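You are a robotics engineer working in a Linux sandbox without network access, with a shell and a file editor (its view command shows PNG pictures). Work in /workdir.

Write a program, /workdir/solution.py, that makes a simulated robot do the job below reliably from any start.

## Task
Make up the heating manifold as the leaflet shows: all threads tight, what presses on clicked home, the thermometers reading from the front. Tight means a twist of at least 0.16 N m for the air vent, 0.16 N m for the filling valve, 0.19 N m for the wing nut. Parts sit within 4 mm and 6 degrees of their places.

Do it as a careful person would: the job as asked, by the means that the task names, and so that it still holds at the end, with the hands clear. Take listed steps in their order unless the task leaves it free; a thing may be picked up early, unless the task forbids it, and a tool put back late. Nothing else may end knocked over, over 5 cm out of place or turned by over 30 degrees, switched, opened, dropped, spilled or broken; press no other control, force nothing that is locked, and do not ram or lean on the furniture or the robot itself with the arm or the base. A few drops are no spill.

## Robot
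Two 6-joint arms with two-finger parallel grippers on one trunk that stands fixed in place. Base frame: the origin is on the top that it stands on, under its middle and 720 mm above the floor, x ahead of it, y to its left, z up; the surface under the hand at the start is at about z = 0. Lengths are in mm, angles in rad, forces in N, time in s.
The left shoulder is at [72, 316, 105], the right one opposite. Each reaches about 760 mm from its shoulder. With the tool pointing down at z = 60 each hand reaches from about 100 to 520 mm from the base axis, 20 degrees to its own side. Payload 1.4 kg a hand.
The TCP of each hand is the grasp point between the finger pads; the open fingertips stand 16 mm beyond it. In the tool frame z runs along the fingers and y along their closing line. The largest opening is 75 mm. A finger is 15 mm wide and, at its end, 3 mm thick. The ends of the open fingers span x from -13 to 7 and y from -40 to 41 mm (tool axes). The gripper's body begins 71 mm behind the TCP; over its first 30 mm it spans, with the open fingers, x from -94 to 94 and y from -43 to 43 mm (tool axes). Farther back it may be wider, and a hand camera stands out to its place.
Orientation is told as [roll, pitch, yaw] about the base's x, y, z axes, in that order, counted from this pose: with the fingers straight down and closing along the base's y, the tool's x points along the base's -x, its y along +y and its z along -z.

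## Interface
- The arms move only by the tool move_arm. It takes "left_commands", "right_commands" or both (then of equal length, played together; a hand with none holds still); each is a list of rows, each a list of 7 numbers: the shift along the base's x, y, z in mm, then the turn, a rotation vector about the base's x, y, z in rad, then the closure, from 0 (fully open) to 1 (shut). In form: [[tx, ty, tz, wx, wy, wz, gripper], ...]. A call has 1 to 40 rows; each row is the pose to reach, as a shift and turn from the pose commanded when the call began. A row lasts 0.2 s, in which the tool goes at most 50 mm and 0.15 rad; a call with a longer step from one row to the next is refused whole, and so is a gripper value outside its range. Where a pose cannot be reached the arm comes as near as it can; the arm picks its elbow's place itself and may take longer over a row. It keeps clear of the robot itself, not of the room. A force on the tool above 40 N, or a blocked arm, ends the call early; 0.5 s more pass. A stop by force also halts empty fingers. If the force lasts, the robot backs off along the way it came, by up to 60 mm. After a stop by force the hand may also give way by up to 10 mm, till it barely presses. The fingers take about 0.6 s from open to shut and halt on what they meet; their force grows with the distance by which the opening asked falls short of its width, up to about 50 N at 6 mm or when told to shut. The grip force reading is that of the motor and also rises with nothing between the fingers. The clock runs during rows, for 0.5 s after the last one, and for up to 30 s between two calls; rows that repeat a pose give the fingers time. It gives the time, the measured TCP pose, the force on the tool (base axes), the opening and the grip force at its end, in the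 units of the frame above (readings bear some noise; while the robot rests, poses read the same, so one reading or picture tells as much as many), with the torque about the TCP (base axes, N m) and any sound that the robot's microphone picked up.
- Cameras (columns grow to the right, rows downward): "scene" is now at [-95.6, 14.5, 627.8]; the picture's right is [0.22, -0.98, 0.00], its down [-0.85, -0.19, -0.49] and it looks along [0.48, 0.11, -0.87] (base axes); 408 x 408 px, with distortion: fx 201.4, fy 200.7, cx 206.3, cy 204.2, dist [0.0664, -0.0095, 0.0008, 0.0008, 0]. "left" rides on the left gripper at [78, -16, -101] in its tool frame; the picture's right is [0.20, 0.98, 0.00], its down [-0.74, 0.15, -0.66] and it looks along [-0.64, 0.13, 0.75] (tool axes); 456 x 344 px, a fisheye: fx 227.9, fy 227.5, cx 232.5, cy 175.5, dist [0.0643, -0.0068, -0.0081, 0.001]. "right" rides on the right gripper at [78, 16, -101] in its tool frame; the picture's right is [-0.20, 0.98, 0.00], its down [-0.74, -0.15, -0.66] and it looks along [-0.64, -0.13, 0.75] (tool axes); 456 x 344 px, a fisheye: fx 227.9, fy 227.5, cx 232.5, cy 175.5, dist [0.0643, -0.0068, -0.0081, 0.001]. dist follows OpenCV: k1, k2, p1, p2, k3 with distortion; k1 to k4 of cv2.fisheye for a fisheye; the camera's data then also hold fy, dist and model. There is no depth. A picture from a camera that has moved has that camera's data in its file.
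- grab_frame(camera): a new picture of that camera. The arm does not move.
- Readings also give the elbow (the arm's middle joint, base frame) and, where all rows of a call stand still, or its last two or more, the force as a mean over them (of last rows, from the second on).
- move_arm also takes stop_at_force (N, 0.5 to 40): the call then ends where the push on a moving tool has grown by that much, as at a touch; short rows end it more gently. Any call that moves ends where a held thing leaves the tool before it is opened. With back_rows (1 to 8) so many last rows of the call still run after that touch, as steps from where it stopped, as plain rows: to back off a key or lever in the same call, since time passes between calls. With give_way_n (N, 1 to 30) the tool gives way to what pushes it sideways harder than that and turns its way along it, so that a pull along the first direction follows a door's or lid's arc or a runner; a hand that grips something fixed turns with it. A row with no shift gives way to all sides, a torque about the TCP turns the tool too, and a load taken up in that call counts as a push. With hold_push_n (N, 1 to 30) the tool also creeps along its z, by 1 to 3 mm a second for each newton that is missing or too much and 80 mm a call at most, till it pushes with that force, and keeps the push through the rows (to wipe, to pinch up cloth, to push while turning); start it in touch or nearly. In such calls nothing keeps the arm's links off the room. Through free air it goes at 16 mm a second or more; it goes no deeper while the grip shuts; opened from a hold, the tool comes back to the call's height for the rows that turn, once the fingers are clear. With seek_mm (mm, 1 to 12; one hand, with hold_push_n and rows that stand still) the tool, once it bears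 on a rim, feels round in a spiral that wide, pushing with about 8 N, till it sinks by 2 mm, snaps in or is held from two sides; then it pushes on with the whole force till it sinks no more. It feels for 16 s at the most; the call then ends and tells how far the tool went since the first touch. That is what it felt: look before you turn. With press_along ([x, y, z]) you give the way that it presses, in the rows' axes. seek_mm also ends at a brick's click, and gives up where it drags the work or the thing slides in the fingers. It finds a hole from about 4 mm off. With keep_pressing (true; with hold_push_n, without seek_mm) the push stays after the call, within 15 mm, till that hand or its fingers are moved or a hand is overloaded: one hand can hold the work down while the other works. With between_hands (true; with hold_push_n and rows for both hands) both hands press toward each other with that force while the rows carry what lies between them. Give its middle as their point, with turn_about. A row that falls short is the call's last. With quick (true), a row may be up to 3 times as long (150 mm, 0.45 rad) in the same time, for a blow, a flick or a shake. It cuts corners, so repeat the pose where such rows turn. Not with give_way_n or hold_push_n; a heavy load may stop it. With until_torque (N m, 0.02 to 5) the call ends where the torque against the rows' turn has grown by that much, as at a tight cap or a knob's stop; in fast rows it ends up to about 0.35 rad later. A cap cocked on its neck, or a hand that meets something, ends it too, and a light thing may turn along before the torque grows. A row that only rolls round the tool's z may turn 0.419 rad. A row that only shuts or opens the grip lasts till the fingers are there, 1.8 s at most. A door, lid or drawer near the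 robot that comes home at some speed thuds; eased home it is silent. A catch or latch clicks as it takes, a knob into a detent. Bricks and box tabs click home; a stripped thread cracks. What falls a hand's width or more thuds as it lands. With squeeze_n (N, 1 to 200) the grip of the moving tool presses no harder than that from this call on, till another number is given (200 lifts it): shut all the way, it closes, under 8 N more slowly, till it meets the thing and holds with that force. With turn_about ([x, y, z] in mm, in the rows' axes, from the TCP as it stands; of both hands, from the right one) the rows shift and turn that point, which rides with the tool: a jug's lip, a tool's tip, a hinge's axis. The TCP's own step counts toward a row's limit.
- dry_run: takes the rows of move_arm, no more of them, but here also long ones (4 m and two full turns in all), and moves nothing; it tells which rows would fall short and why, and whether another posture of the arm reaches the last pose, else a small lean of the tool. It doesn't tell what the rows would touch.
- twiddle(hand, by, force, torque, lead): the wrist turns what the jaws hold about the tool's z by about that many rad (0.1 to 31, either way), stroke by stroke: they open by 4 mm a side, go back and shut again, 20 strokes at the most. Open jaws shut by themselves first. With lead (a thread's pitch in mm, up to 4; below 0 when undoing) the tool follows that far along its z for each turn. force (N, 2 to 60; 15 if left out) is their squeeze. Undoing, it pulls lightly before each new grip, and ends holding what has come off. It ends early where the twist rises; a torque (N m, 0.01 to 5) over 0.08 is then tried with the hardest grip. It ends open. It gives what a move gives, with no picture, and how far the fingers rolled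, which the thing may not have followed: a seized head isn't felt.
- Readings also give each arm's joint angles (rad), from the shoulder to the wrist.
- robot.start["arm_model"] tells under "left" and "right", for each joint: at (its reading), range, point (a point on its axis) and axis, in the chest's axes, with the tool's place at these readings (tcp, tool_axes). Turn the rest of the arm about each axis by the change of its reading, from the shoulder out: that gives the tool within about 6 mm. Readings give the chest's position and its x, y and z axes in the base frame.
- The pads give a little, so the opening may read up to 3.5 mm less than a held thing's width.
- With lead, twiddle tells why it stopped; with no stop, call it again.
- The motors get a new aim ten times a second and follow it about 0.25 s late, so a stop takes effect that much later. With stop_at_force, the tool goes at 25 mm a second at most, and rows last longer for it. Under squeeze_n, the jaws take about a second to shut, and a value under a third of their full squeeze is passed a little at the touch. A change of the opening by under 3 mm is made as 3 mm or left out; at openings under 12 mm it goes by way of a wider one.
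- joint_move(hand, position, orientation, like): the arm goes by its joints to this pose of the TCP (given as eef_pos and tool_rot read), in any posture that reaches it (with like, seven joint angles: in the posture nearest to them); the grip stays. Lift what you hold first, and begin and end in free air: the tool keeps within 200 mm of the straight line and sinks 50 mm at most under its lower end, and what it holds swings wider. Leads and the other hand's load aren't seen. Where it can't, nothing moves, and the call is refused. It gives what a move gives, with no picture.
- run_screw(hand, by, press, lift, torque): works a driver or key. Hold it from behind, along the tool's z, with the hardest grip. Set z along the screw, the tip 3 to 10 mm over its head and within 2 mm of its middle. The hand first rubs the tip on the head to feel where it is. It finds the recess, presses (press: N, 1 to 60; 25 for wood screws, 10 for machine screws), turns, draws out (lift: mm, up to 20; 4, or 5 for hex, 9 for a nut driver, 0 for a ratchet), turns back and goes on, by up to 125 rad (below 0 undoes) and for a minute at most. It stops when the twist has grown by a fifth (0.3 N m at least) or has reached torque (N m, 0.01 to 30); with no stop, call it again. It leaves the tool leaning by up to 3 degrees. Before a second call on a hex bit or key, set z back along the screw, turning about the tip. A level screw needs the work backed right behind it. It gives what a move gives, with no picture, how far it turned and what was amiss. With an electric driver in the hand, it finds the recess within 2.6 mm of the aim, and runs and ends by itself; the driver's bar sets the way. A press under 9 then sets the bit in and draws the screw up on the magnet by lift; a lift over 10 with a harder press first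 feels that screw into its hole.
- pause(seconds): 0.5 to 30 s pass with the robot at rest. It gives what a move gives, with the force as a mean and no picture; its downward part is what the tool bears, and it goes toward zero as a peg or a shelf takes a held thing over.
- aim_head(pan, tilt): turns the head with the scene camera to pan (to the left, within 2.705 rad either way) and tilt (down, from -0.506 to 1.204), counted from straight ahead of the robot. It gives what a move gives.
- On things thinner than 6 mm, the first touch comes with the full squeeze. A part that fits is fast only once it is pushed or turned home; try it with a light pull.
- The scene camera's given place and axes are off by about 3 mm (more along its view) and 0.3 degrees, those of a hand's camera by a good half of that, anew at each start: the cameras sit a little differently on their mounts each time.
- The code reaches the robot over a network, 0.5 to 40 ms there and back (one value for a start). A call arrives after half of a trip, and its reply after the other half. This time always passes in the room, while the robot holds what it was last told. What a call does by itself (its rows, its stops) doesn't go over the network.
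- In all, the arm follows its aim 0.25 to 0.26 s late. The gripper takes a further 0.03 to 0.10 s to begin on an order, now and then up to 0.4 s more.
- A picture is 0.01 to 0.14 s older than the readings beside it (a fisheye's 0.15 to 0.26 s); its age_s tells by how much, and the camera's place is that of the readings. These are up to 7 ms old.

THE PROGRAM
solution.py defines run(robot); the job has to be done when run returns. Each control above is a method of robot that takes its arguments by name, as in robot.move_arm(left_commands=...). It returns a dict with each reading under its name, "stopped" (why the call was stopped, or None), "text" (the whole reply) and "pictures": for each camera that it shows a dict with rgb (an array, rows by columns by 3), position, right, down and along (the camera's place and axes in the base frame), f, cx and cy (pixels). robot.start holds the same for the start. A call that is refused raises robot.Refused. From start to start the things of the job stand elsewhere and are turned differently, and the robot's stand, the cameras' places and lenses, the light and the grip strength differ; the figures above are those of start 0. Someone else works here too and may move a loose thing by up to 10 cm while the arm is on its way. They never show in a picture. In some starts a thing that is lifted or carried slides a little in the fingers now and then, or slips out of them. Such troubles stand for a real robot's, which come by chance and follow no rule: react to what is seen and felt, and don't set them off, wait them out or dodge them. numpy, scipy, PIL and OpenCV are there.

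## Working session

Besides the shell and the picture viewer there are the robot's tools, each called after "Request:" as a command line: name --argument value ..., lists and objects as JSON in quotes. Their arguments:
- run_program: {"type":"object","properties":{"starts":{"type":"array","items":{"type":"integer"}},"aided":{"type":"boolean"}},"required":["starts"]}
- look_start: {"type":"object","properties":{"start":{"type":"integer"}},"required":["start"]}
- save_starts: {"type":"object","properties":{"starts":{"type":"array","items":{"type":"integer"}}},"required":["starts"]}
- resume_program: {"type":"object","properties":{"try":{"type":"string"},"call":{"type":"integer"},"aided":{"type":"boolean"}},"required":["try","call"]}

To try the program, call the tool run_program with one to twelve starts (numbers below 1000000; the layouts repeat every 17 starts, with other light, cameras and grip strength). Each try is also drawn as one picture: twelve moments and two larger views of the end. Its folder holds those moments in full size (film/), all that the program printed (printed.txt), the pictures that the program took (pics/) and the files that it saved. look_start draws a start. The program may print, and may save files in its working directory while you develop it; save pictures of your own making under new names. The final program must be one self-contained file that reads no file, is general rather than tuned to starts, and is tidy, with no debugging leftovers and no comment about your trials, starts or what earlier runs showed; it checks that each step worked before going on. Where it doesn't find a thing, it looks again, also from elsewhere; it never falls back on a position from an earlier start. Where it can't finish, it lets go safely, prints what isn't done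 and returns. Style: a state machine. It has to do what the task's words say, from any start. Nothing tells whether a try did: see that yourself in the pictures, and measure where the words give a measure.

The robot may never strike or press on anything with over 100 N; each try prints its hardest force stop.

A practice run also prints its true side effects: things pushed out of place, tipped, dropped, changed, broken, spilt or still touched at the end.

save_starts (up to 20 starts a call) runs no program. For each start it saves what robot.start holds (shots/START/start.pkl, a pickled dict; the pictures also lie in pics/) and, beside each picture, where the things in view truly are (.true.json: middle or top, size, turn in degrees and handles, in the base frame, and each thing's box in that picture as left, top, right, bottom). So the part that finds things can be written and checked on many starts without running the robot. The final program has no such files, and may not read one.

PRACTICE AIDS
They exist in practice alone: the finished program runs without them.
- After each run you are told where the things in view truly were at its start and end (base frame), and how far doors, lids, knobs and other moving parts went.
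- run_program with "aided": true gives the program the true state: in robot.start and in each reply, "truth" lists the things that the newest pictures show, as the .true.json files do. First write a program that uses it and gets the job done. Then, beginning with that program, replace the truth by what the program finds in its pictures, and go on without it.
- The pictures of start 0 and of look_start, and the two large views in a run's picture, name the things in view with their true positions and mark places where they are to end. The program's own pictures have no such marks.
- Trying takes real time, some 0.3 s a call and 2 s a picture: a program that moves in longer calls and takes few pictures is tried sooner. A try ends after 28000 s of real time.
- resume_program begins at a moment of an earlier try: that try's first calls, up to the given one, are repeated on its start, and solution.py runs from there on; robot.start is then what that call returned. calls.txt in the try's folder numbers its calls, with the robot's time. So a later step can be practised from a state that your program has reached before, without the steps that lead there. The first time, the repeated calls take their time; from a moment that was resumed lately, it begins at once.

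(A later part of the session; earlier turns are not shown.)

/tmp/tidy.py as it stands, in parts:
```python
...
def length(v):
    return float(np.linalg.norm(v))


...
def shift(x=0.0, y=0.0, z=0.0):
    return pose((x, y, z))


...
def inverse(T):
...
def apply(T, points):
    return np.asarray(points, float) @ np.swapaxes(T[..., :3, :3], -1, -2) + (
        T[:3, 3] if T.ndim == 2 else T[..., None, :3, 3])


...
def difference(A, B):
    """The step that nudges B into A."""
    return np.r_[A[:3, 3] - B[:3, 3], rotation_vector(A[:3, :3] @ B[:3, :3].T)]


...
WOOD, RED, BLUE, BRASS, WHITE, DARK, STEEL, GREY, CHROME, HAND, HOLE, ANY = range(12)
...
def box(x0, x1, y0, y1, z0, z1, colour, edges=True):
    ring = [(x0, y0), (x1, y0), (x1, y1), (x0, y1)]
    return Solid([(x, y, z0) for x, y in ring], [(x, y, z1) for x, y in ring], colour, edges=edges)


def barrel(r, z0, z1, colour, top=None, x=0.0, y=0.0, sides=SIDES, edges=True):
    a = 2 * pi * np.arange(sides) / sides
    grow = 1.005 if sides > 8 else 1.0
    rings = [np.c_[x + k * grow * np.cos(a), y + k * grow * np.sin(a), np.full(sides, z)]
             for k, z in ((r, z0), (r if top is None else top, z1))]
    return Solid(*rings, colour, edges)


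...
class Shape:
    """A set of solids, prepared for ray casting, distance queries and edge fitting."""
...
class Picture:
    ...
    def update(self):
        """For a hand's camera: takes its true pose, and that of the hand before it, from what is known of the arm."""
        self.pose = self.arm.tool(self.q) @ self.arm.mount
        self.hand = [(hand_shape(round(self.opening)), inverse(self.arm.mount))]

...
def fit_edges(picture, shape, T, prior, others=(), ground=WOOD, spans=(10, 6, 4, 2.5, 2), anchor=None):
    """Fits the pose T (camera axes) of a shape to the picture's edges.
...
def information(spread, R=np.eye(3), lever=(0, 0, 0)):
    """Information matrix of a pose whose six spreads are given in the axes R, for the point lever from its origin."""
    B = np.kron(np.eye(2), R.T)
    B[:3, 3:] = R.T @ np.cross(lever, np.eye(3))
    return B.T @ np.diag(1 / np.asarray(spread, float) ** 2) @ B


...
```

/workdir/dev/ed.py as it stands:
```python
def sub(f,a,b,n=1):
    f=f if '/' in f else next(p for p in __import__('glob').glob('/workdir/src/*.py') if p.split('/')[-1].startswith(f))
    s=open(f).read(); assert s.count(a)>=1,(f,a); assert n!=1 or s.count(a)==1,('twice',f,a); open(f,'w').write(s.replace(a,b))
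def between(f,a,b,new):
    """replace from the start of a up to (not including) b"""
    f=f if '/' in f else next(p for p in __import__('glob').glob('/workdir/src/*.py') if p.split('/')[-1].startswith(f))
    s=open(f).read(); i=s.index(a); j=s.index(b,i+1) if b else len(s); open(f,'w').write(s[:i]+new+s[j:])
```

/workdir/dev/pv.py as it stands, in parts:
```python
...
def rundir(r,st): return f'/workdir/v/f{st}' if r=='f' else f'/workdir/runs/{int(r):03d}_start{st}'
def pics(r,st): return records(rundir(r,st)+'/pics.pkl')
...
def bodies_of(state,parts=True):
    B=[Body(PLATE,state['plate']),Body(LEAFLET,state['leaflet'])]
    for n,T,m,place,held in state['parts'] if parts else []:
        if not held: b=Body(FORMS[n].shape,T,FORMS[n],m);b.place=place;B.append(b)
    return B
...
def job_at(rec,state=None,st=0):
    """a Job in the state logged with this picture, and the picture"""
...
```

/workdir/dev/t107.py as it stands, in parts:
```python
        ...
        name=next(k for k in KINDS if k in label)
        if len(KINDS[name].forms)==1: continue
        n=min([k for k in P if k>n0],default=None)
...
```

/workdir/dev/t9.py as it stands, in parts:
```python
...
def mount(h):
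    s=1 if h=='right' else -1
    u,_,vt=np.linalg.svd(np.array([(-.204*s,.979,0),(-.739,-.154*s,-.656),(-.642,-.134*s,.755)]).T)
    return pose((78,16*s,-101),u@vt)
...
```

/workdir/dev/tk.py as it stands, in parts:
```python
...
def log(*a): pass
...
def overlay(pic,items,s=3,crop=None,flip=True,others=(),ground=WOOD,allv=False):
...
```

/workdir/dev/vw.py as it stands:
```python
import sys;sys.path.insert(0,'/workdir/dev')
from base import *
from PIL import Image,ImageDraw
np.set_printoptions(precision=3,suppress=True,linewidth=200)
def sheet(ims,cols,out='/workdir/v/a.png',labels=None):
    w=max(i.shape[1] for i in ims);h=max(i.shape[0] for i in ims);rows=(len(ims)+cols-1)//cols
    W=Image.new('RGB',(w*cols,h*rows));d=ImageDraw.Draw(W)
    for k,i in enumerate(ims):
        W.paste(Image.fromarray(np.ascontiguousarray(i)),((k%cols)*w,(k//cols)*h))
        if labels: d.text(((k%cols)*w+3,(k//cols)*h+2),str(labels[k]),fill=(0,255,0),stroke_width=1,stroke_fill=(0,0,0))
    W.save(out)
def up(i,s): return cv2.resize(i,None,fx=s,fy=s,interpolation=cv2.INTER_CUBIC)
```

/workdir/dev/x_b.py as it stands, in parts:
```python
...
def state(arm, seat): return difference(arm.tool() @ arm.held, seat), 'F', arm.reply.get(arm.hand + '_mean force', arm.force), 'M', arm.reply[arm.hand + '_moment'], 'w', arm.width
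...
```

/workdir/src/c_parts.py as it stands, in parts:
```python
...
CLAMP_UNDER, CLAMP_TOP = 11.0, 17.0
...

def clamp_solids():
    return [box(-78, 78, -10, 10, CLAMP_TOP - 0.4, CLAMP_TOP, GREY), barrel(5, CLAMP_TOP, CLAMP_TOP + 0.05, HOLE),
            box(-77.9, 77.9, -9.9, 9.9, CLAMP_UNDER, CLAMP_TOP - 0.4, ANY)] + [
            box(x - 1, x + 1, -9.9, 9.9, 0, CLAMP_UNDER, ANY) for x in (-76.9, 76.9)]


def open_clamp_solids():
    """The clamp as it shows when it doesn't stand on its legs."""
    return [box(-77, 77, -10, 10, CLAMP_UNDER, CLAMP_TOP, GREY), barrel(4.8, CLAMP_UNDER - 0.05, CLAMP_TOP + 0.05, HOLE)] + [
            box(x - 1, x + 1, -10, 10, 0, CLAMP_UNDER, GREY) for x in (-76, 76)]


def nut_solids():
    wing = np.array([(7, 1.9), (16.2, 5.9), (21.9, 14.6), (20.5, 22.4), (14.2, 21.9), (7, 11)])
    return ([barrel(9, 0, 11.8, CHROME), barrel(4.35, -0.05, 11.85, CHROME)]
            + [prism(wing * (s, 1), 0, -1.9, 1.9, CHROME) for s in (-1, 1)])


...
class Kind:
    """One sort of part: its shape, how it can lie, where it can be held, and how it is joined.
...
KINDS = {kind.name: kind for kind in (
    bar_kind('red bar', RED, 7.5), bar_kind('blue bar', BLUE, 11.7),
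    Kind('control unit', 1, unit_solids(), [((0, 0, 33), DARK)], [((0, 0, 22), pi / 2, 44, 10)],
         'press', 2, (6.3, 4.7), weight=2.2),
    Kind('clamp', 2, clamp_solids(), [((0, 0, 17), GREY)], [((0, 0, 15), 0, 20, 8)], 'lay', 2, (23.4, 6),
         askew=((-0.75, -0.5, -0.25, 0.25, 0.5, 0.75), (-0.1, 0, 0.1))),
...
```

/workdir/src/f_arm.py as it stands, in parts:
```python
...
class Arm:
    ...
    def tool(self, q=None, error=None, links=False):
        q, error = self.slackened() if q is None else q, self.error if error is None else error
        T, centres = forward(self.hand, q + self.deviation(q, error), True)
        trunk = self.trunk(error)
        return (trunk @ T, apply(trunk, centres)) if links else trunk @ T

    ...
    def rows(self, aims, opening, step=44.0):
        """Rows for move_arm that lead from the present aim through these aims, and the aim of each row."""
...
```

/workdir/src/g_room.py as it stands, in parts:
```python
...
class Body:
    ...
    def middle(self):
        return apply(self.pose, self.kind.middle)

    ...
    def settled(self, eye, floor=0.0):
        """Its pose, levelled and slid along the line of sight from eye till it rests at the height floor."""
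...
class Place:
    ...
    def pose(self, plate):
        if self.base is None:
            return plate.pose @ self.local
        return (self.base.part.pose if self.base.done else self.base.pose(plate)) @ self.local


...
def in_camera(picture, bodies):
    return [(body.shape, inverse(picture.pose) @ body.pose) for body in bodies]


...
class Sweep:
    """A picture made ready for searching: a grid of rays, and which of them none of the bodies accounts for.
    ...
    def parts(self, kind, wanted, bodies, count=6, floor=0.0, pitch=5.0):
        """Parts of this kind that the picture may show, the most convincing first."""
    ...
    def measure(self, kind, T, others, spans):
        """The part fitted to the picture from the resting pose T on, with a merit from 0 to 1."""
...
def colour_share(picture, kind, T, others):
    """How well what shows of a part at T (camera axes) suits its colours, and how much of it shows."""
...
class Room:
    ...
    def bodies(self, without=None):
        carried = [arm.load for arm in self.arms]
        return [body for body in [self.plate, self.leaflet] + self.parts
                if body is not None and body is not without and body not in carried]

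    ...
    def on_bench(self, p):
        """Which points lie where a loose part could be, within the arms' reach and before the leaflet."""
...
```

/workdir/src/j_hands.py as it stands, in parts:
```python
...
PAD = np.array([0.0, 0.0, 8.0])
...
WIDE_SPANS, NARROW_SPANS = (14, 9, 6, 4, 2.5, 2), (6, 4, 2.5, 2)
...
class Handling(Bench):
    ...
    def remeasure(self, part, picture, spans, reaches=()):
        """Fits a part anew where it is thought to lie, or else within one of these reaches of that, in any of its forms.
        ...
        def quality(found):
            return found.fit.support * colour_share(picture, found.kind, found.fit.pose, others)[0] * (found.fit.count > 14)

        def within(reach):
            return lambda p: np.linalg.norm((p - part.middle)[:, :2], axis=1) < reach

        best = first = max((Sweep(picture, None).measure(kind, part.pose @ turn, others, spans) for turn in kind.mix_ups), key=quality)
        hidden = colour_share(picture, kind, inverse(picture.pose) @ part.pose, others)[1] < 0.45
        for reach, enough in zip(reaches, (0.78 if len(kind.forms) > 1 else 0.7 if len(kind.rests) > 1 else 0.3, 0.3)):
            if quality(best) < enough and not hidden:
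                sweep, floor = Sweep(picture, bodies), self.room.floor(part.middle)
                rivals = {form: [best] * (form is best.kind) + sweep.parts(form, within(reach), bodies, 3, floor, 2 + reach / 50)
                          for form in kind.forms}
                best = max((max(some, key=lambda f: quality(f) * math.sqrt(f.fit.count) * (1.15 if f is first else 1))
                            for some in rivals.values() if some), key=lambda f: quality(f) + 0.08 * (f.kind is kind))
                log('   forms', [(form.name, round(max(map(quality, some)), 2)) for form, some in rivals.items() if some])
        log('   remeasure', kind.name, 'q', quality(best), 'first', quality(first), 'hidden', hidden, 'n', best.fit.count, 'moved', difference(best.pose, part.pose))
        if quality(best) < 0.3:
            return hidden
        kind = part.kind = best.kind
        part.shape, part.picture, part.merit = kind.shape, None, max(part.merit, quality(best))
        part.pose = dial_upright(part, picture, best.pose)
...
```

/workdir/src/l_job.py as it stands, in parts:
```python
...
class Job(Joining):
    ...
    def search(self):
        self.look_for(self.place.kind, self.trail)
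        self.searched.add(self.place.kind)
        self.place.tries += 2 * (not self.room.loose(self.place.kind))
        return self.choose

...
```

```bash
cd /workdir/dev; cat > t108.py <<'E'
from pv import *
import tk
ims=[]
for st,n,name in ((56,465,'clamp'),(60,2035,'red thermometer'),(61,394,'clamp'),(65,378,'clamp'),(65,430,'clamp'),(53,555,'clamp')):
    rec=next(p for p in pics(20,st) if p['n']==n);b,arm,pic=job_at(rec,st=st)
    part=min([p for p in b.room.parts if p.kind.name==name and not p.place],key=lambda p:length(p.middle-arm.tool()[:3,3]))
    out=[];tk.log=lambda *a:out.append(a);b.remeasure(part,pic,WIDE_SPANS,(35,140));print(st,n,[a[1] for a in out if 'forms' in a[0]],part.kind.name,part.middle)
    ims.append(overlay(pic,[(part.shape,inverse(pic.pose)@part.pose)],2,others=pic.hand)[:,100:-100])
cv2.imwrite('../v/a.png',np.vstack([np.hstack(ims[:3]),np.hstack(ims[3:])])[...,::-1])
E
python3 t108.py; grep -n "LOST" ../runs/020_start{56,60,61,65}/log.txt | cut -c1-150
```

```text
56 465 [[('clamp', np.float64(0.55)), ('clamp on its back', np.float64(0.63)), ('clamp on its side', np.float64(0.36))]] clamp [ 596.636 -211.491   11.179]
60 2035 [[('red thermometer', np.float64(0.43)), ('red thermometer leaning', np.float64(0.71))]] red thermometer leaning [310.781 323.909  21.243]
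61 394 [[('clamp', np.float64(0.0))], [('clamp', np.float64(0.0)), ('clamp on its back', np.float64(0.83))]] clamp on its back [ 243.194 -334.443    7.534]
65 378 [[('clamp', np.float64(0.48)), ('clamp on its back', np.float64(0.51))]] clamp [ 644.604 -343.36    14.84 ]
65 430 [[('clamp', np.float64(0.46)), ('clamp on its side', np.float64(0.91))]] clamp on its side [400.839 100.607  13.995]
53 555 [[('clamp', np.float64(0.72)), ('clamp on its back', np.float64(0.77))]] clamp [ 507.897 -443.476    3.517]
../runs/020_start60/log.txt:584:1841 1241    LOST wing nut [220 25 0] [(array([217.,  23.,  11.]), np.float64(0.74))]
../runs/020_start65/log.txt:442:1395 882    LOST wing nut [131 -104 0] []
```

View /workdir/v/a.png

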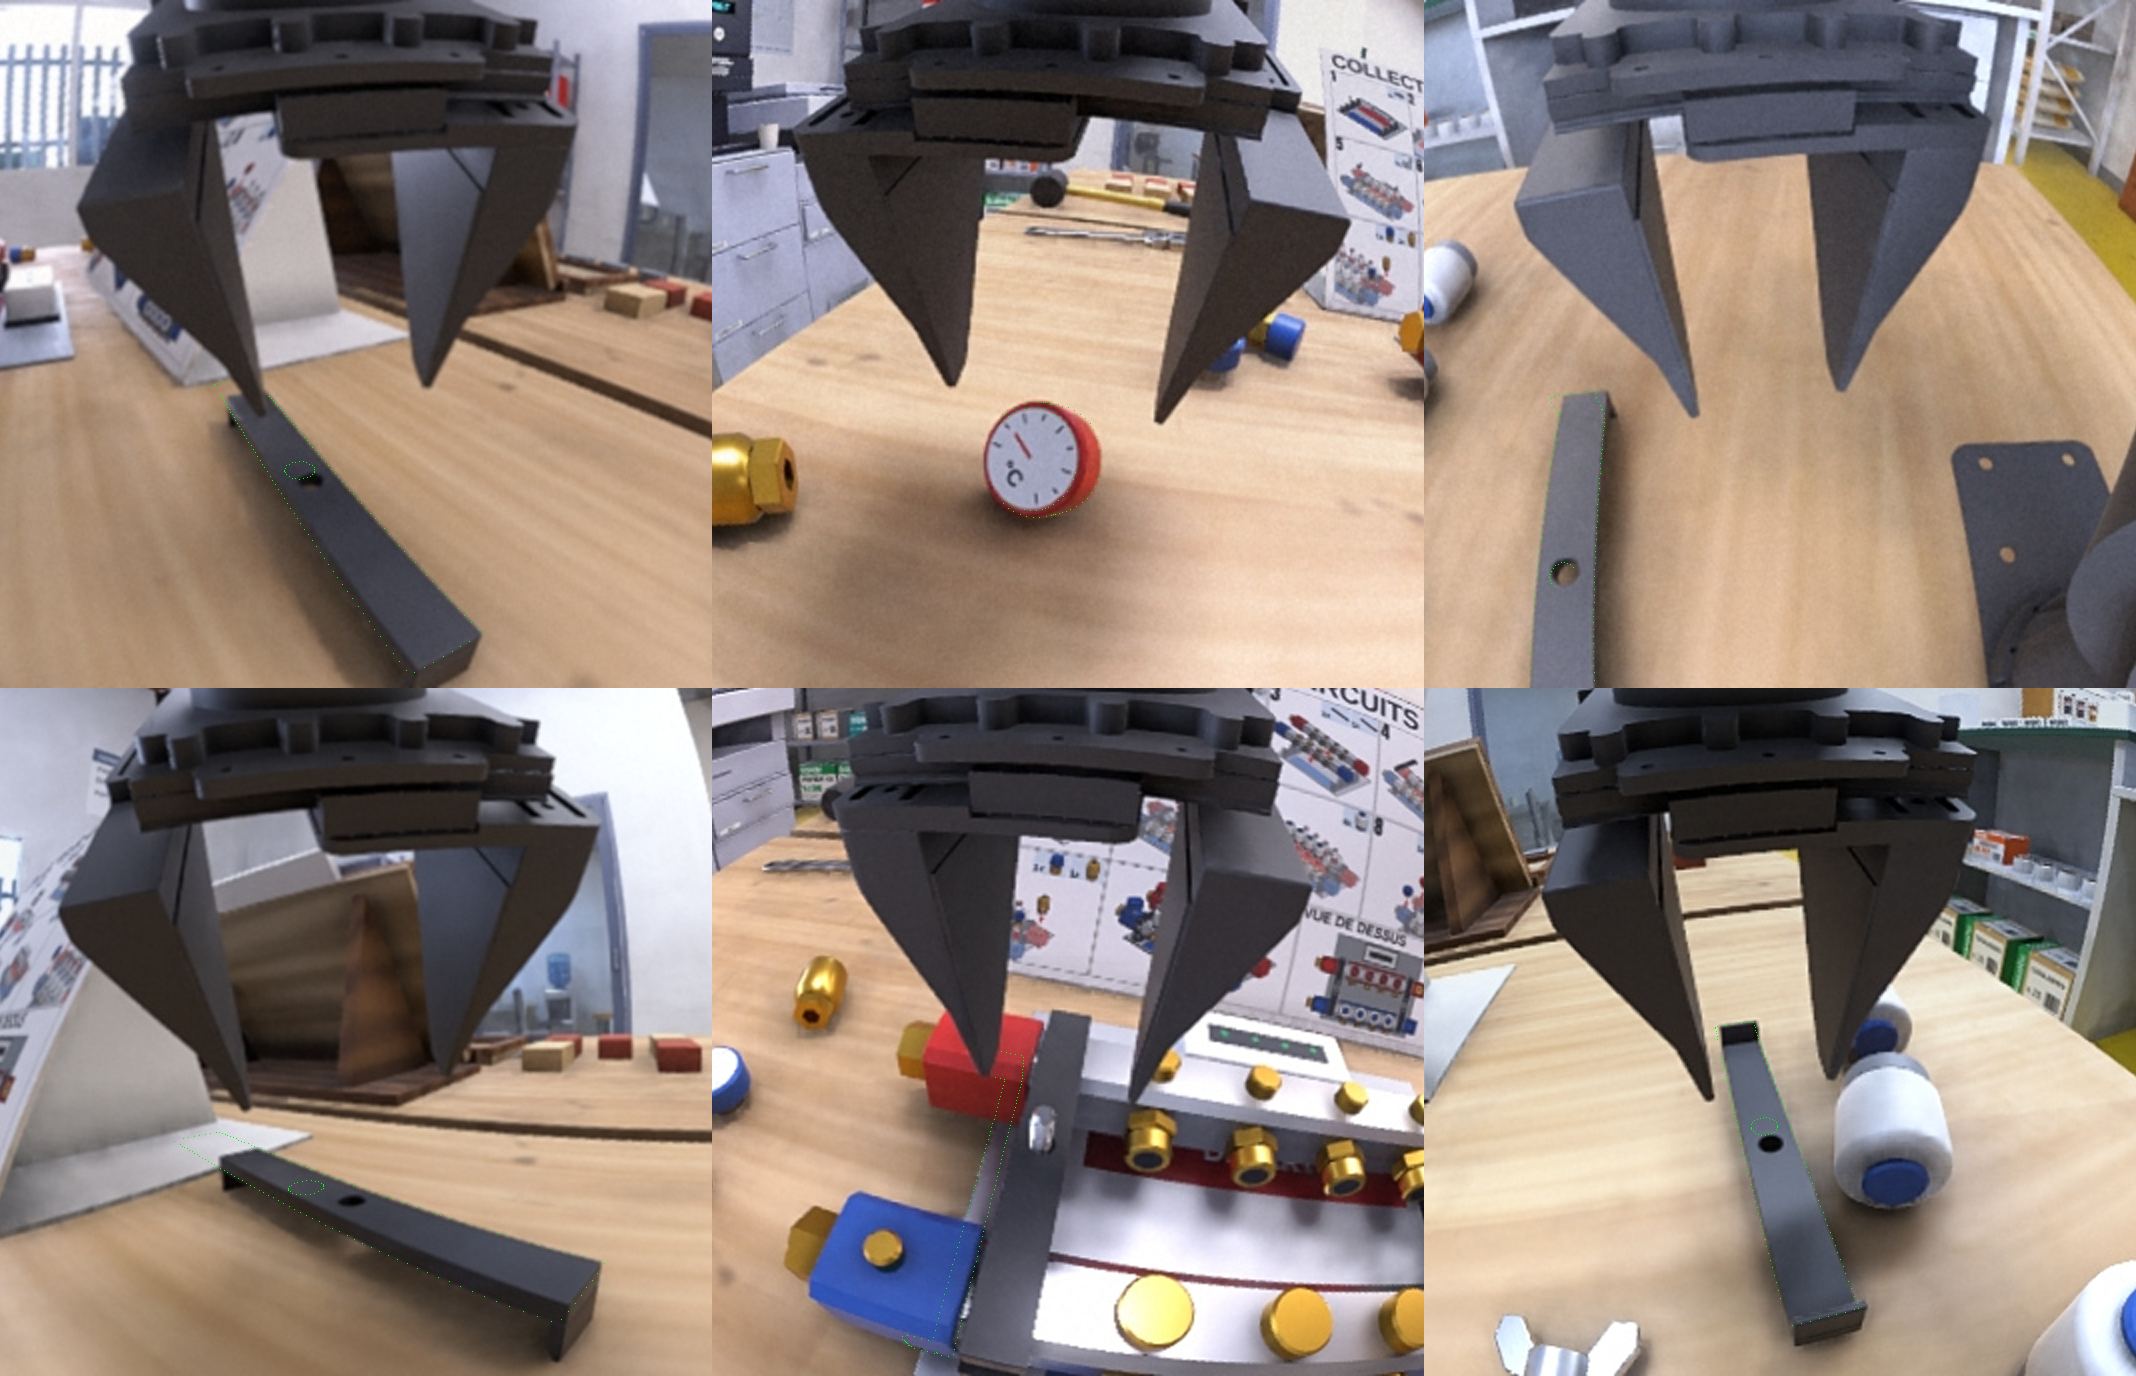

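```bash
cd /workdir/dev; cat > t109.py <<'E'
from pv import *
import copy
K=KINDS['clamp'];ANYS=K.shape
def variant(L,t,d,H=17):
    return Shape([box(-L,L,-10,10,17-t,17,GREY),barrel(4.8,17,17.05,HOLE)]+[box(s*L,s*(L-d),-10,10,17-H,17-t,GREY) for s in (-1,1)],2.5)
V={'thin':ANYS,'77/6':variant(77,6,2),'78/6':variant(78,6,2),'78/7':variant(78,7,2.5),'78/5':variant(78,5,2)}
R={k:[] for k in V}
for st in (52,53,54,56,57,60,61,62,63,64,65,66):
    P=[p for p in pics(20,st) if p['load']=='clamp']
    for rec in P[::2]:
        if st==53: continue
        b,arm,pic=job_at(rec,st=st);to=inverse(arm.mount);others=pic.hand+in_camera(pic,b.room.bodies());T=to@arm.held
        prior=information([1.5,0.5,1.5,0.012,1.5/35,0.012],to[:3,:3],apply(to,PAD)-T[:3,3]);f0=None
        for k,sh in V.items():
            f=fit_edges(pic,sh,T,prior,others,spans=(10,7,4,2.5,2));f0=f0 or f
            R[k].append([f.support,f.count,*difference(arm.mount@f.pose,arm.mount@f0.pose)])
for k in V: a=np.array(R[k]);print(k,len(a),'\n',np.percentile(a,[5,25,50,75,95],0))
E
python3 t109.py
```

```text
thin 60 
 [[  0.409  29.717   0.      0.      0.      0.      0.      0.   ]
 [  0.576  44.335   0.      0.      0.      0.      0.      0.   ]
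 [  0.659  52.575   0.      0.      0.      0.      0.      0.   ]
 [  0.869  80.705   0.      0.      0.      0.      0.      0.   ]
 [  0.978 103.488   0.      0.      0.      0.      0.      0.   ]]
77/6 60 
 [[ 0.435 39.311 -1.715 -0.401 -0.74  -0.005 -0.026 -0.006]
 [ 0.599 53.116 -0.475 -0.207 -0.143 -0.001 -0.015 -0.004]
 [ 0.659 61.793 -0.014 -0.062  0.139  0.    -0.011 -0.003]
 [ 0.849 85.744  0.525  0.027  0.525  0.001 -0.007 -0.001]
 [ 0.943 99.121  0.811  0.19   1.187  0.003  0.002  0.003]]
78/6 60 
 [[  0.474  36.324  -0.845  -0.435  -0.517  -0.003  -0.019  -0.005]
 [  0.6    53.136  -0.48   -0.246   0.075  -0.001  -0.009  -0.002]
 [  0.673  61.862  -0.2    -0.111   0.396   0.     -0.005  -0.001]
 [  0.843  84.528  -0.016  -0.03    0.745   0.001  -0.002  -0.   ]
 [  0.95  101.878   0.533   0.214   1.113   0.004   0.011   0.005]]
78/7 60 
 [[  0.479  38.13   -0.95   -0.532  -0.557  -0.004  -0.02   -0.005]
 [  0.589  52.551  -0.539  -0.297   0.02   -0.001  -0.009  -0.003]
 [  0.676  64.912  -0.22   -0.138   0.452   0.     -0.005  -0.001]
 [  0.857  84.685  -0.009  -0.011   0.868   0.001  -0.001  -0.   ]
 [  0.953 102.552   0.571   0.173   1.258   0.005   0.014   0.004]]
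78/5 60 
 [[  0.478  36.62   -0.778  -0.345  -0.541  -0.003  -0.013  -0.004]
 [  0.593  55.614  -0.464  -0.196   0.097  -0.001  -0.007  -0.002]
 [  0.687  66.453  -0.187  -0.114   0.347   0.     -0.004  -0.001]
 [  0.842  92.389  -0.028  -0.026   0.631   0.001  -0.002  -0.   ]
 [  0.961 106.271   0.457   0.163   1.127   0.003   0.005   0.003]]
```

```bash
cd /workdir; cat > dev/e123.py <<'E'
from ed import *
between('c_','def clamp_solids():','def nut_solids():','''def clamp_solids():
    return [box(-78, 78, -10, 10, CLAMP_UNDER, CLAMP_TOP, GREY), barrel(4.9, CLAMP_UNDER - 0.05, CLAMP_TOP + 0.05, HOLE)] + [
            box(x - 1, x + 1, -10, 10, 0, CLAMP_UNDER, GREY) for x in (-77, 77)]


''')
sub('c_','open_clamp_solids()','clamp_solids()')
sub('j_','''                          for form in kind.forms}
''','''                          for form in (kind.forms if part.middle[2] < kind.middle[2] + 15 else [kind])}
''')
sub('j_','''        for reach, enough in zip(reaches, (0.78 if len(kind.forms) > 1 else 0.7 if len(kind.rests) > 1 else 0.3, 0.3)):
''','''        doubtful = 1.0 if kind is not kind.proper else 0.78 if len(kind.forms) + len(kind.rests) > 2 else 0.3
        for reach, enough in zip(reaches, (doubtful, 0.3)):
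''')
E
PYTHONPATH=dev python3 dev/e123.py; cd dev; sed -i "s/if len(KINDS\[name\].forms)==1: continue/if name!='clamp': continue/" t107.py; cat > t110.py <<'E'
from pv import *
K=KINDS['clamp']
thin=Kind('thin',2,[box(-78,78,-10,10,16.6,17,GREY),barrel(5,17,17.05,HOLE),box(-77.9,77.9,-9.9,9.9,11,16.6,ANY)]+[box(x-1,x+1,-9.9,9.9,0,11,ANY) for x in (-76.9,76.9)],[((0,0,17),GREY)],[((0,0,15),0,20,8)],'lay',2,(1,1))
for st in (52,54,56,57,60,61,63,64,65,66):
    S=pickle.load(open(rundir(20,st)+'/state.pkl','rb'));P=pics(20,st);end=int(sorted(glob.glob(rundir(20,st)+'/ck_*'))[0][-8:-4])
    B=bodies_of(S);C=[b for b in B if b.kind is K and b.merit>0.4];fixed=[b for b in B if b.kind is None];rows=[]
    for rec in P:
        if rec['n']>end or rec['hand']!='right': continue
        b,arm,pic=job_at(rec,S,st);pic.opening=rec['width'];pic.update();eye=pic.pose[:3,3];sw=Sweep(pic,[b for b in B if b.kind is not K]);row=[]
        for k in [thin]+K.forms:
            F=sw.parts(k,lambda p:b.room.on_bench(p)&(np.linalg.norm(p-eye,axis=1)<450),fixed,3)
            row.append([max([f.merit for f in F if length(f.middle-c.middle)<25],default=0) for c in C[:2]]+[max([f.merit for f in F if all(length(f.middle-c.middle)>25 for c in C)],default=0)])
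        rows.append(row)
    a=np.array(rows);print(st,'best per form (c1,c2,false):',' | '.join(str(x.round(2)) for x in a.max(0)),' wrong-form views',int(((a[:,2:,:2].max(1)>a[:,1,:2])&(a[:,2:,:2].max(1)>0.33)).sum()),'of',int((a[:,1:,:2].max(1)>0.33).sum()),flush=True)
E
python3 t107.py 52 53 54 56 57 60 61 62 63 64 65 66 > ../v/o1.txt 2>&1 & python3 t110.py > ../v/o2.txt 2>&1; wait; cat ../v/o1.txt ../v/o2.txt
```

```text
53 516 clamp -> clamp on its back [('', 0.75), (' on its back', 0.89)] 0.8
53 555 clamp -> - [('', 0.76), (' on its back', 0.68)] 0.9
56 465 clamp -> - [('', 0.68), (' on its back', 0.6), (' on its side', 0.35)] 0.8
61 394 clamp -> - [('', 0.0)] 1.1
63 399 clamp -> clamp on its back [('', 0.47), (' on its back', 0.69), (' on its side', 0.34)] 0.7
63 420 clamp -> clamp on its side [('', 0.0)] 0.9
65 378 clamp -> - [('', 0.5), (' on its back', 0.48)] 0.7
65 430 clamp -> - [('', 0.51)] 0.1
{'clamp': (38, 3)}
52 best per form (c1,c2,false): [0.92 0.94 0.93] | [0.92 0.75 0.94] | [0.79 0.76 0.66] | [0.19 0.5  0.54]  wrong-form views 4 of 13
54 best per form (c1,c2,false): [0.99 0.9  0.45] | [0.89 0.91 0.84] | [0.79 0.61 0.74] | [0.57 0.46 0.32]  wrong-form views 4 of 11
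56 best per form (c1,c2,false): [0.86 0.92 0.31] | [0.87 0.89 0.36] | [0.72 0.73 0.28] | [0.58 0.29 0.55]  wrong-form views 1 of 13
57 best per form (c1,c2,false): [0.98 0.86 0.32] | [0.94 0.69 0.36] | [0.63 0.66 0.33] | [0.16 0.44 0.56]  wrong-form views 1 of 5
60 best per form (c1,c2,false): [0.99 0.96 0.91] | [0.85 0.96 0.88] | [0.7  0.76 0.6 ] | [0.54 0.71 0.5 ]  wrong-form views 11 of 27
61 best per form (c1,c2,false): [0.96 0.66 0.48] | [0.91 0.82 0.48] | [0.74 0.65 0.14] | [0.22 0.46 0.72]  wrong-form views 2 of 9
63 best per form (c1,c2,false): [0.92 0.85 0.51] | [0.75 0.75 0.4 ] | [0.59 0.8  0.52] | [0.34 0.7  0.54]  wrong-form views 4 of 10
64 best per form (c1,c2,false): [0.87 0.76 0.37] | [0.92 0.75 0.32] | [0.81 0.47 0.32] | [0.   0.41 0.28]  wrong-form views 1 of 7
65 best per form (c1,c2,false): [0.93 0.84 0.68] | [0.94 0.77 0.54] | [0.59 0.57 0.63] | [0.55 0.16 0.29]  wrong-form views 1 of 10
66 best per form (c1,c2,false): [0.82 0.91 0.29] | [0.85 0.88 0.31] | [0.72 0.6  0.47] | [0.54 0.28 0.36]  wrong-form views 1 of 8
```

```bash
cd /workdir/dev; cat > t111.py <<'E'
from pv import *
import re
K=KINDS['clamp']
thin=Kind('thin',2,[box(-78,78,-10,10,16.6,17,GREY),barrel(5,17,17.05,HOLE),box(-77.9,77.9,-9.9,9.9,11,16.6,ANY)]+[box(x-1,x+1,-9.9,9.9,0,11,ANY) for x in (-76.9,76.9)],[((0,0,17),GREY)],[((0,0,15),0,20,8)],'lay',2,(1,1))
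out=[]
for st in map(int,sys.argv[2:]):
    L=open(rundir(20,st)+'/log.txt').read().split('\n');P={p['n']:p for p in pics(20,st)};ns=[]
    for i,l in enumerate(L):
        m=re.search(r'(PLAN|CLEAR) .*clamp \[(.*?)\]',l)
        if m and 'NO PLAN' not in l: ns+=[(min(k for k in P if k>int(l[4:9])),np.array(m[2].split(),float))]
    if st==53: ns+=[(n,np.array([504,-443,8.])) for n in (512,518,526,557)]
    for n,mid in ns:
        if P[n]['load'] or mid[2]>25: continue
        b,arm,pic=job_at(P[n],st=st);B=[x for x in b.room.bodies() if x.kind is not K or length(x.middle-mid)>40];others=pic.hand+in_camera(pic,B);sw=Sweep(pic,B);row=[]
        for k in [thin]+K.forms:
            F=sw.parts(k,lambda p:np.linalg.norm((p-mid)[:,:2],axis=1)<35,B,3,0,2.7)
            def ev(f): return [f.fit.support*colour_share(pic,k,f.fit.pose,others)[0],f.fit.count,f.middle[2]-k.middle[2]]
            G=[]
            for f in F[:3]:
                for dx in (0,-5,5):
                    T=f.settled(pic.pose[:3,3])@shift(dx);G.append(sw.measure(k,T,others,(5,4,2.5,2.5,2)))
            row.append([max(map(ev,F),default=[0,0,0]),max(map(ev,F+G),default=[0,0,0])])
        out.append((st,n,row))
        print(st,n,' | '.join('%.2f>%.2f n%3d dz%4.1f'%(a[0],p[0],p[1],p[2]) for a,p in row),flush=True)
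E
python3 t111.py a 52 53 54 56 57 60 > ../v/o1.txt 2>&1 & python3 t111.py b 61 62 63 64 65 66 > ../v/o2.txt 2>&1; wait; cat ../v/o1.txt ../v/o2.txt
```

```text
52 160 0.59>0.94 n 96 dz 0.0 | 0.94>0.94 n142 dz-0.8 | 0.77>0.82 n128 dz 6.7 | 0.00>0.00 n  0 dz 0.0
52 182 0.92>0.92 n135 dz 0.4 | 0.87>0.91 n 74 dz-0.9 | 0.64>0.68 n 65 dz-2.8 | 0.00>0.00 n  0 dz 0.0
52 386 0.93>0.94 n137 dz-0.5 | 0.93>0.94 n129 dz-1.9 | 0.65>0.65 n 88 dz 5.2 | 0.00>0.00 n  0 dz 0.0
52 414 0.95>0.97 n118 dz 0.4 | 0.97>0.97 n 98 dz-0.5 | 0.77>0.78 n 85 dz 7.6 | 0.00>0.00 n  0 dz 0.0
53 499 0.92>0.92 n131 dz-0.9 | 0.97>0.97 n124 dz-2.1 | 0.75>0.77 n114 dz 6.4 | 0.00>0.00 n  0 dz 0.0
53 516 0.68>0.82 n 81 dz-5.8 | 0.61>0.77 n 95 dz-8.6 | 0.89>0.90 n114 dz-0.6 | 0.00>0.00 n  0 dz 0.0
53 530 0.69>0.96 n 96 dz-1.7 | 0.84>0.84 n125 dz-1.6 | 0.79>0.79 n116 dz-1.3 | 0.00>0.00 n  0 dz 0.0
53 555 0.72>0.74 n107 dz-6.2 | 0.76>0.76 n 93 dz-7.6 | 0.68>0.78 n106 dz-0.5 | 0.00>0.00 n  0 dz 0.0
53 512 0.63>0.63 n 51 dz-1.6 | 0.72>0.72 n 88 dz-6.2 | 0.82>0.82 n105 dz-1.5 | 0.35>0.36 n 36 dz 0.0
53 518 0.51>0.51 n 53 dz-1.1 | 0.40>0.40 n 54 dz-4.0 | 0.67>0.67 n102 dz-1.5 | 0.00>0.00 n  0 dz 0.0
53 526 0.57>0.59 n 49 dz-0.6 | 0.76>0.76 n 90 dz-8.8 | 0.90>0.90 n110 dz-0.5 | 0.00>0.00 n  0 dz 0.0
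53 557 0.36>0.38 n 55 dz-1.3 | 0.44>0.44 n 54 dz-3.8 | 0.77>0.78 n115 dz-2.2 | 0.00>0.00 n  0 dz 0.0
54 208 0.70>0.87 n131 dz 1.4 | 0.87>0.88 n124 dz 1.6 | 0.77>0.78 n115 dz 9.3 | 0.00>0.00 n  0 dz 0.0
54 444 0.98>0.98 n 86 dz-1.0 | 0.95>0.95 n122 dz 0.2 | 0.78>0.81 n104 dz 8.3 | 0.00>0.00 n  0 dz 0.0
54 471 0.93>0.94 n106 dz 1.0 | 0.96>0.97 n 59 dz 0.0 | 0.54>0.54 n 46 dz 0.2 | 0.00>0.00 n  0 dz 0.0
56 438 0.86>0.87 n119 dz-1.5 | 0.90>0.91 n102 dz-1.9 | 0.70>0.71 n 95 dz 5.0 | 0.00>0.00 n  0 dz 0.0
56 465 0.51>0.59 n 80 dz 3.1 | 0.58>0.66 n 86 dz-4.6 | 0.60>0.60 n 80 dz 2.3 | 0.35>0.37 n 49 dz 0.6
56 490 0.86>0.90 n102 dz-0.9 | 0.83>0.83 n119 dz-1.6 | 0.71>0.71 n106 dz 2.4 | 0.36>0.37 n 39 dz 0.0
57 334 0.74>0.89 n111 dz-0.2 | 0.87>0.87 n 60 dz-0.7 | 0.66>0.68 n 52 dz 0.6 | 0.00>0.00 n  0 dz 0.0
57 369 0.94>0.94 n116 dz 0.9 | 0.95>0.96 n 98 dz-0.3 | 0.51>0.51 n 55 dz 2.7 | 0.00>0.00 n  0 dz 0.0
60 300 0.90>0.90 n118 dz-0.7 | 0.79>0.79 n114 dz-1.0 | 0.71>0.75 n111 dz 0.1 | 0.00>0.00 n  0 dz 0.0
60 592 0.93>0.93 n133 dz 1.4 | 0.97>0.97 n135 dz-0.3 | 0.57>0.71 n109 dz 4.3 | 0.00>0.00 n  0 dz 0.0
60 620 0.99>0.99 n 84 dz-0.2 | 0.99>0.99 n117 dz-1.5 | 0.82>0.82 n109 dz 7.2 | 0.00>0.00 n  0 dz 0.0
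61 362 0.85>0.87 n117 dz-0.8 | 0.91>0.93 n114 dz 0.1 | 0.73>0.73 n 58 dz 0.5 | 0.00>0.00 n  0 dz 0.0
61 394 0.00>0.00 n  0 dz 0.0 | 0.00>0.00 n  0 dz 0.0 | 0.00>0.00 n  0 dz 0.0 | 0.00>0.00 n  0 dz 0.0
61 428 0.75>0.75 n112 dz 1.8 | 0.91>0.92 n107 dz 1.0 | 0.46>0.50 n 66 dz-0.7 | 0.00>0.00 n  0 dz 0.0
62 544 0.90>0.90 n137 dz-1.7 | 0.95>0.95 n128 dz-2.8 | 0.82>0.82 n109 dz 4.3 | 0.00>0.00 n  0 dz 0.0
62 557 0.91>0.91 n112 dz-1.5 | 0.98>0.98 n142 dz-2.5 | 0.87>0.87 n128 dz 4.4 | 0.00>0.00 n  0 dz 0.0
62 582 0.96>0.96 n134 dz-2.9 | 0.94>0.96 n119 dz-2.6 | 0.85>0.85 n111 dz 6.9 | 0.00>0.00 n  0 dz 0.0
63 375 0.94>0.94 n145 dz 0.2 | 0.92>0.95 n128 dz-0.4 | 0.75>0.75 n106 dz 4.7 | 0.00>0.00 n  0 dz 0.0
63 399 0.98>0.98 n135 dz-2.3 | 0.34>0.34 n 52 dz-2.6 | 0.69>0.69 n 98 dz-10.1 | 0.34>0.34 n 60 dz-2.8
63 420 0.00>0.00 n  0 dz 0.0 | 0.00>0.00 n  0 dz 0.0 | 0.00>0.00 n  0 dz 0.0 | 0.00>0.00 n  0 dz 0.0
63 424 0.93>0.95 n139 dz-2.1 | 0.66>0.84 n 71 dz-1.4 | 0.75>0.75 n 72 dz 3.6 | 0.00>0.00 n  0 dz 0.0
64 317 0.67>0.91 n 94 dz-1.2 | 0.97>0.97 n141 dz-2.2 | 0.74>0.81 n118 dz 4.0 | 0.00>0.00 n  0 dz 0.0
64 343 0.75>0.80 n108 dz-3.4 | 0.85>0.85 n 78 dz-4.4 | 0.78>0.78 n 81 dz 5.6 | 0.00>0.00 n  0 dz 0.0
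65 152 0.91>0.92 n130 dz-0.0 | 0.92>0.92 n126 dz-0.9 | 0.62>0.71 n 67 dz 0.1 | 0.00>0.00 n  0 dz 0.0
65 353 0.78>0.92 n133 dz-0.9 | 0.95>0.95 n106 dz-2.6 | 0.68>0.79 n100 dz 6.1 | 0.00>0.00 n  0 dz 0.0
65 378 0.48>0.50 n 74 dz 6.3 | 0.46>0.46 n 77 dz-5.7 | 0.48>0.50 n 84 dz 3.4 | 0.00>0.00 n  0 dz 0.0
65 401 0.83>0.83 n100 dz-0.9 | 0.86>0.86 n 94 dz-1.3 | 0.75>0.78 n 88 dz 4.8 | 0.00>0.00 n  0 dz 0.0
66 316 0.91>0.91 n110 dz 0.8 | 0.93>0.94 n128 dz-0.7 | 0.72>0.73 n110 dz 5.6 | 0.00>0.00 n  0 dz 0.0
66 362 0.90>0.90 n126 dz 0.7 | 0.94>0.94 n116 dz-0.6 | 0.81>0.81 n104 dz 6.8 | 0.00>0.00 n  0 dz 0.0
```

```bash
cd /workdir/dev; sed -i "s/^for st,n,name in .*/for st,n,name in ((63,399,'clamp'),(63,424,'clamp'),(63,420,'clamp'),(53,530,'clamp'),(56,465,'clamp'),(65,378,'clamp')):/" t108.py; python3 t108.py
```

```text
63 399 [[('clamp', np.float64(0.47)), ('clamp on its back', np.float64(0.69)), ('clamp on its side', np.float64(0.34))]] clamp on its back [ 680.768 -483.465   -1.695]
63 424 [] clamp [ 523.399 -435.496    6.657]
63 420 [[('clamp', np.float64(0.0))], [('clamp', np.float64(0.56)), ('clamp on its back', np.float64(0.67)), ('clamp on its side', np.float64(0.73))]] clamp on its side [ 527.038 -431.74    10.896]
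53 530 [] clamp [ 240.344 -526.211    6.895]
56 465 [[('clamp', np.float64(0.68)), ('clamp on its back', np.float64(0.6)), ('clamp on its side', np.float64(0.35))]] clamp [ 602.145 -209.259    3.492]
65 378 [[('clamp', np.float64(0.5)), ('clamp on its back', np.float64(0.48))]] clamp [ 666.691 -340.173    2.681]
```

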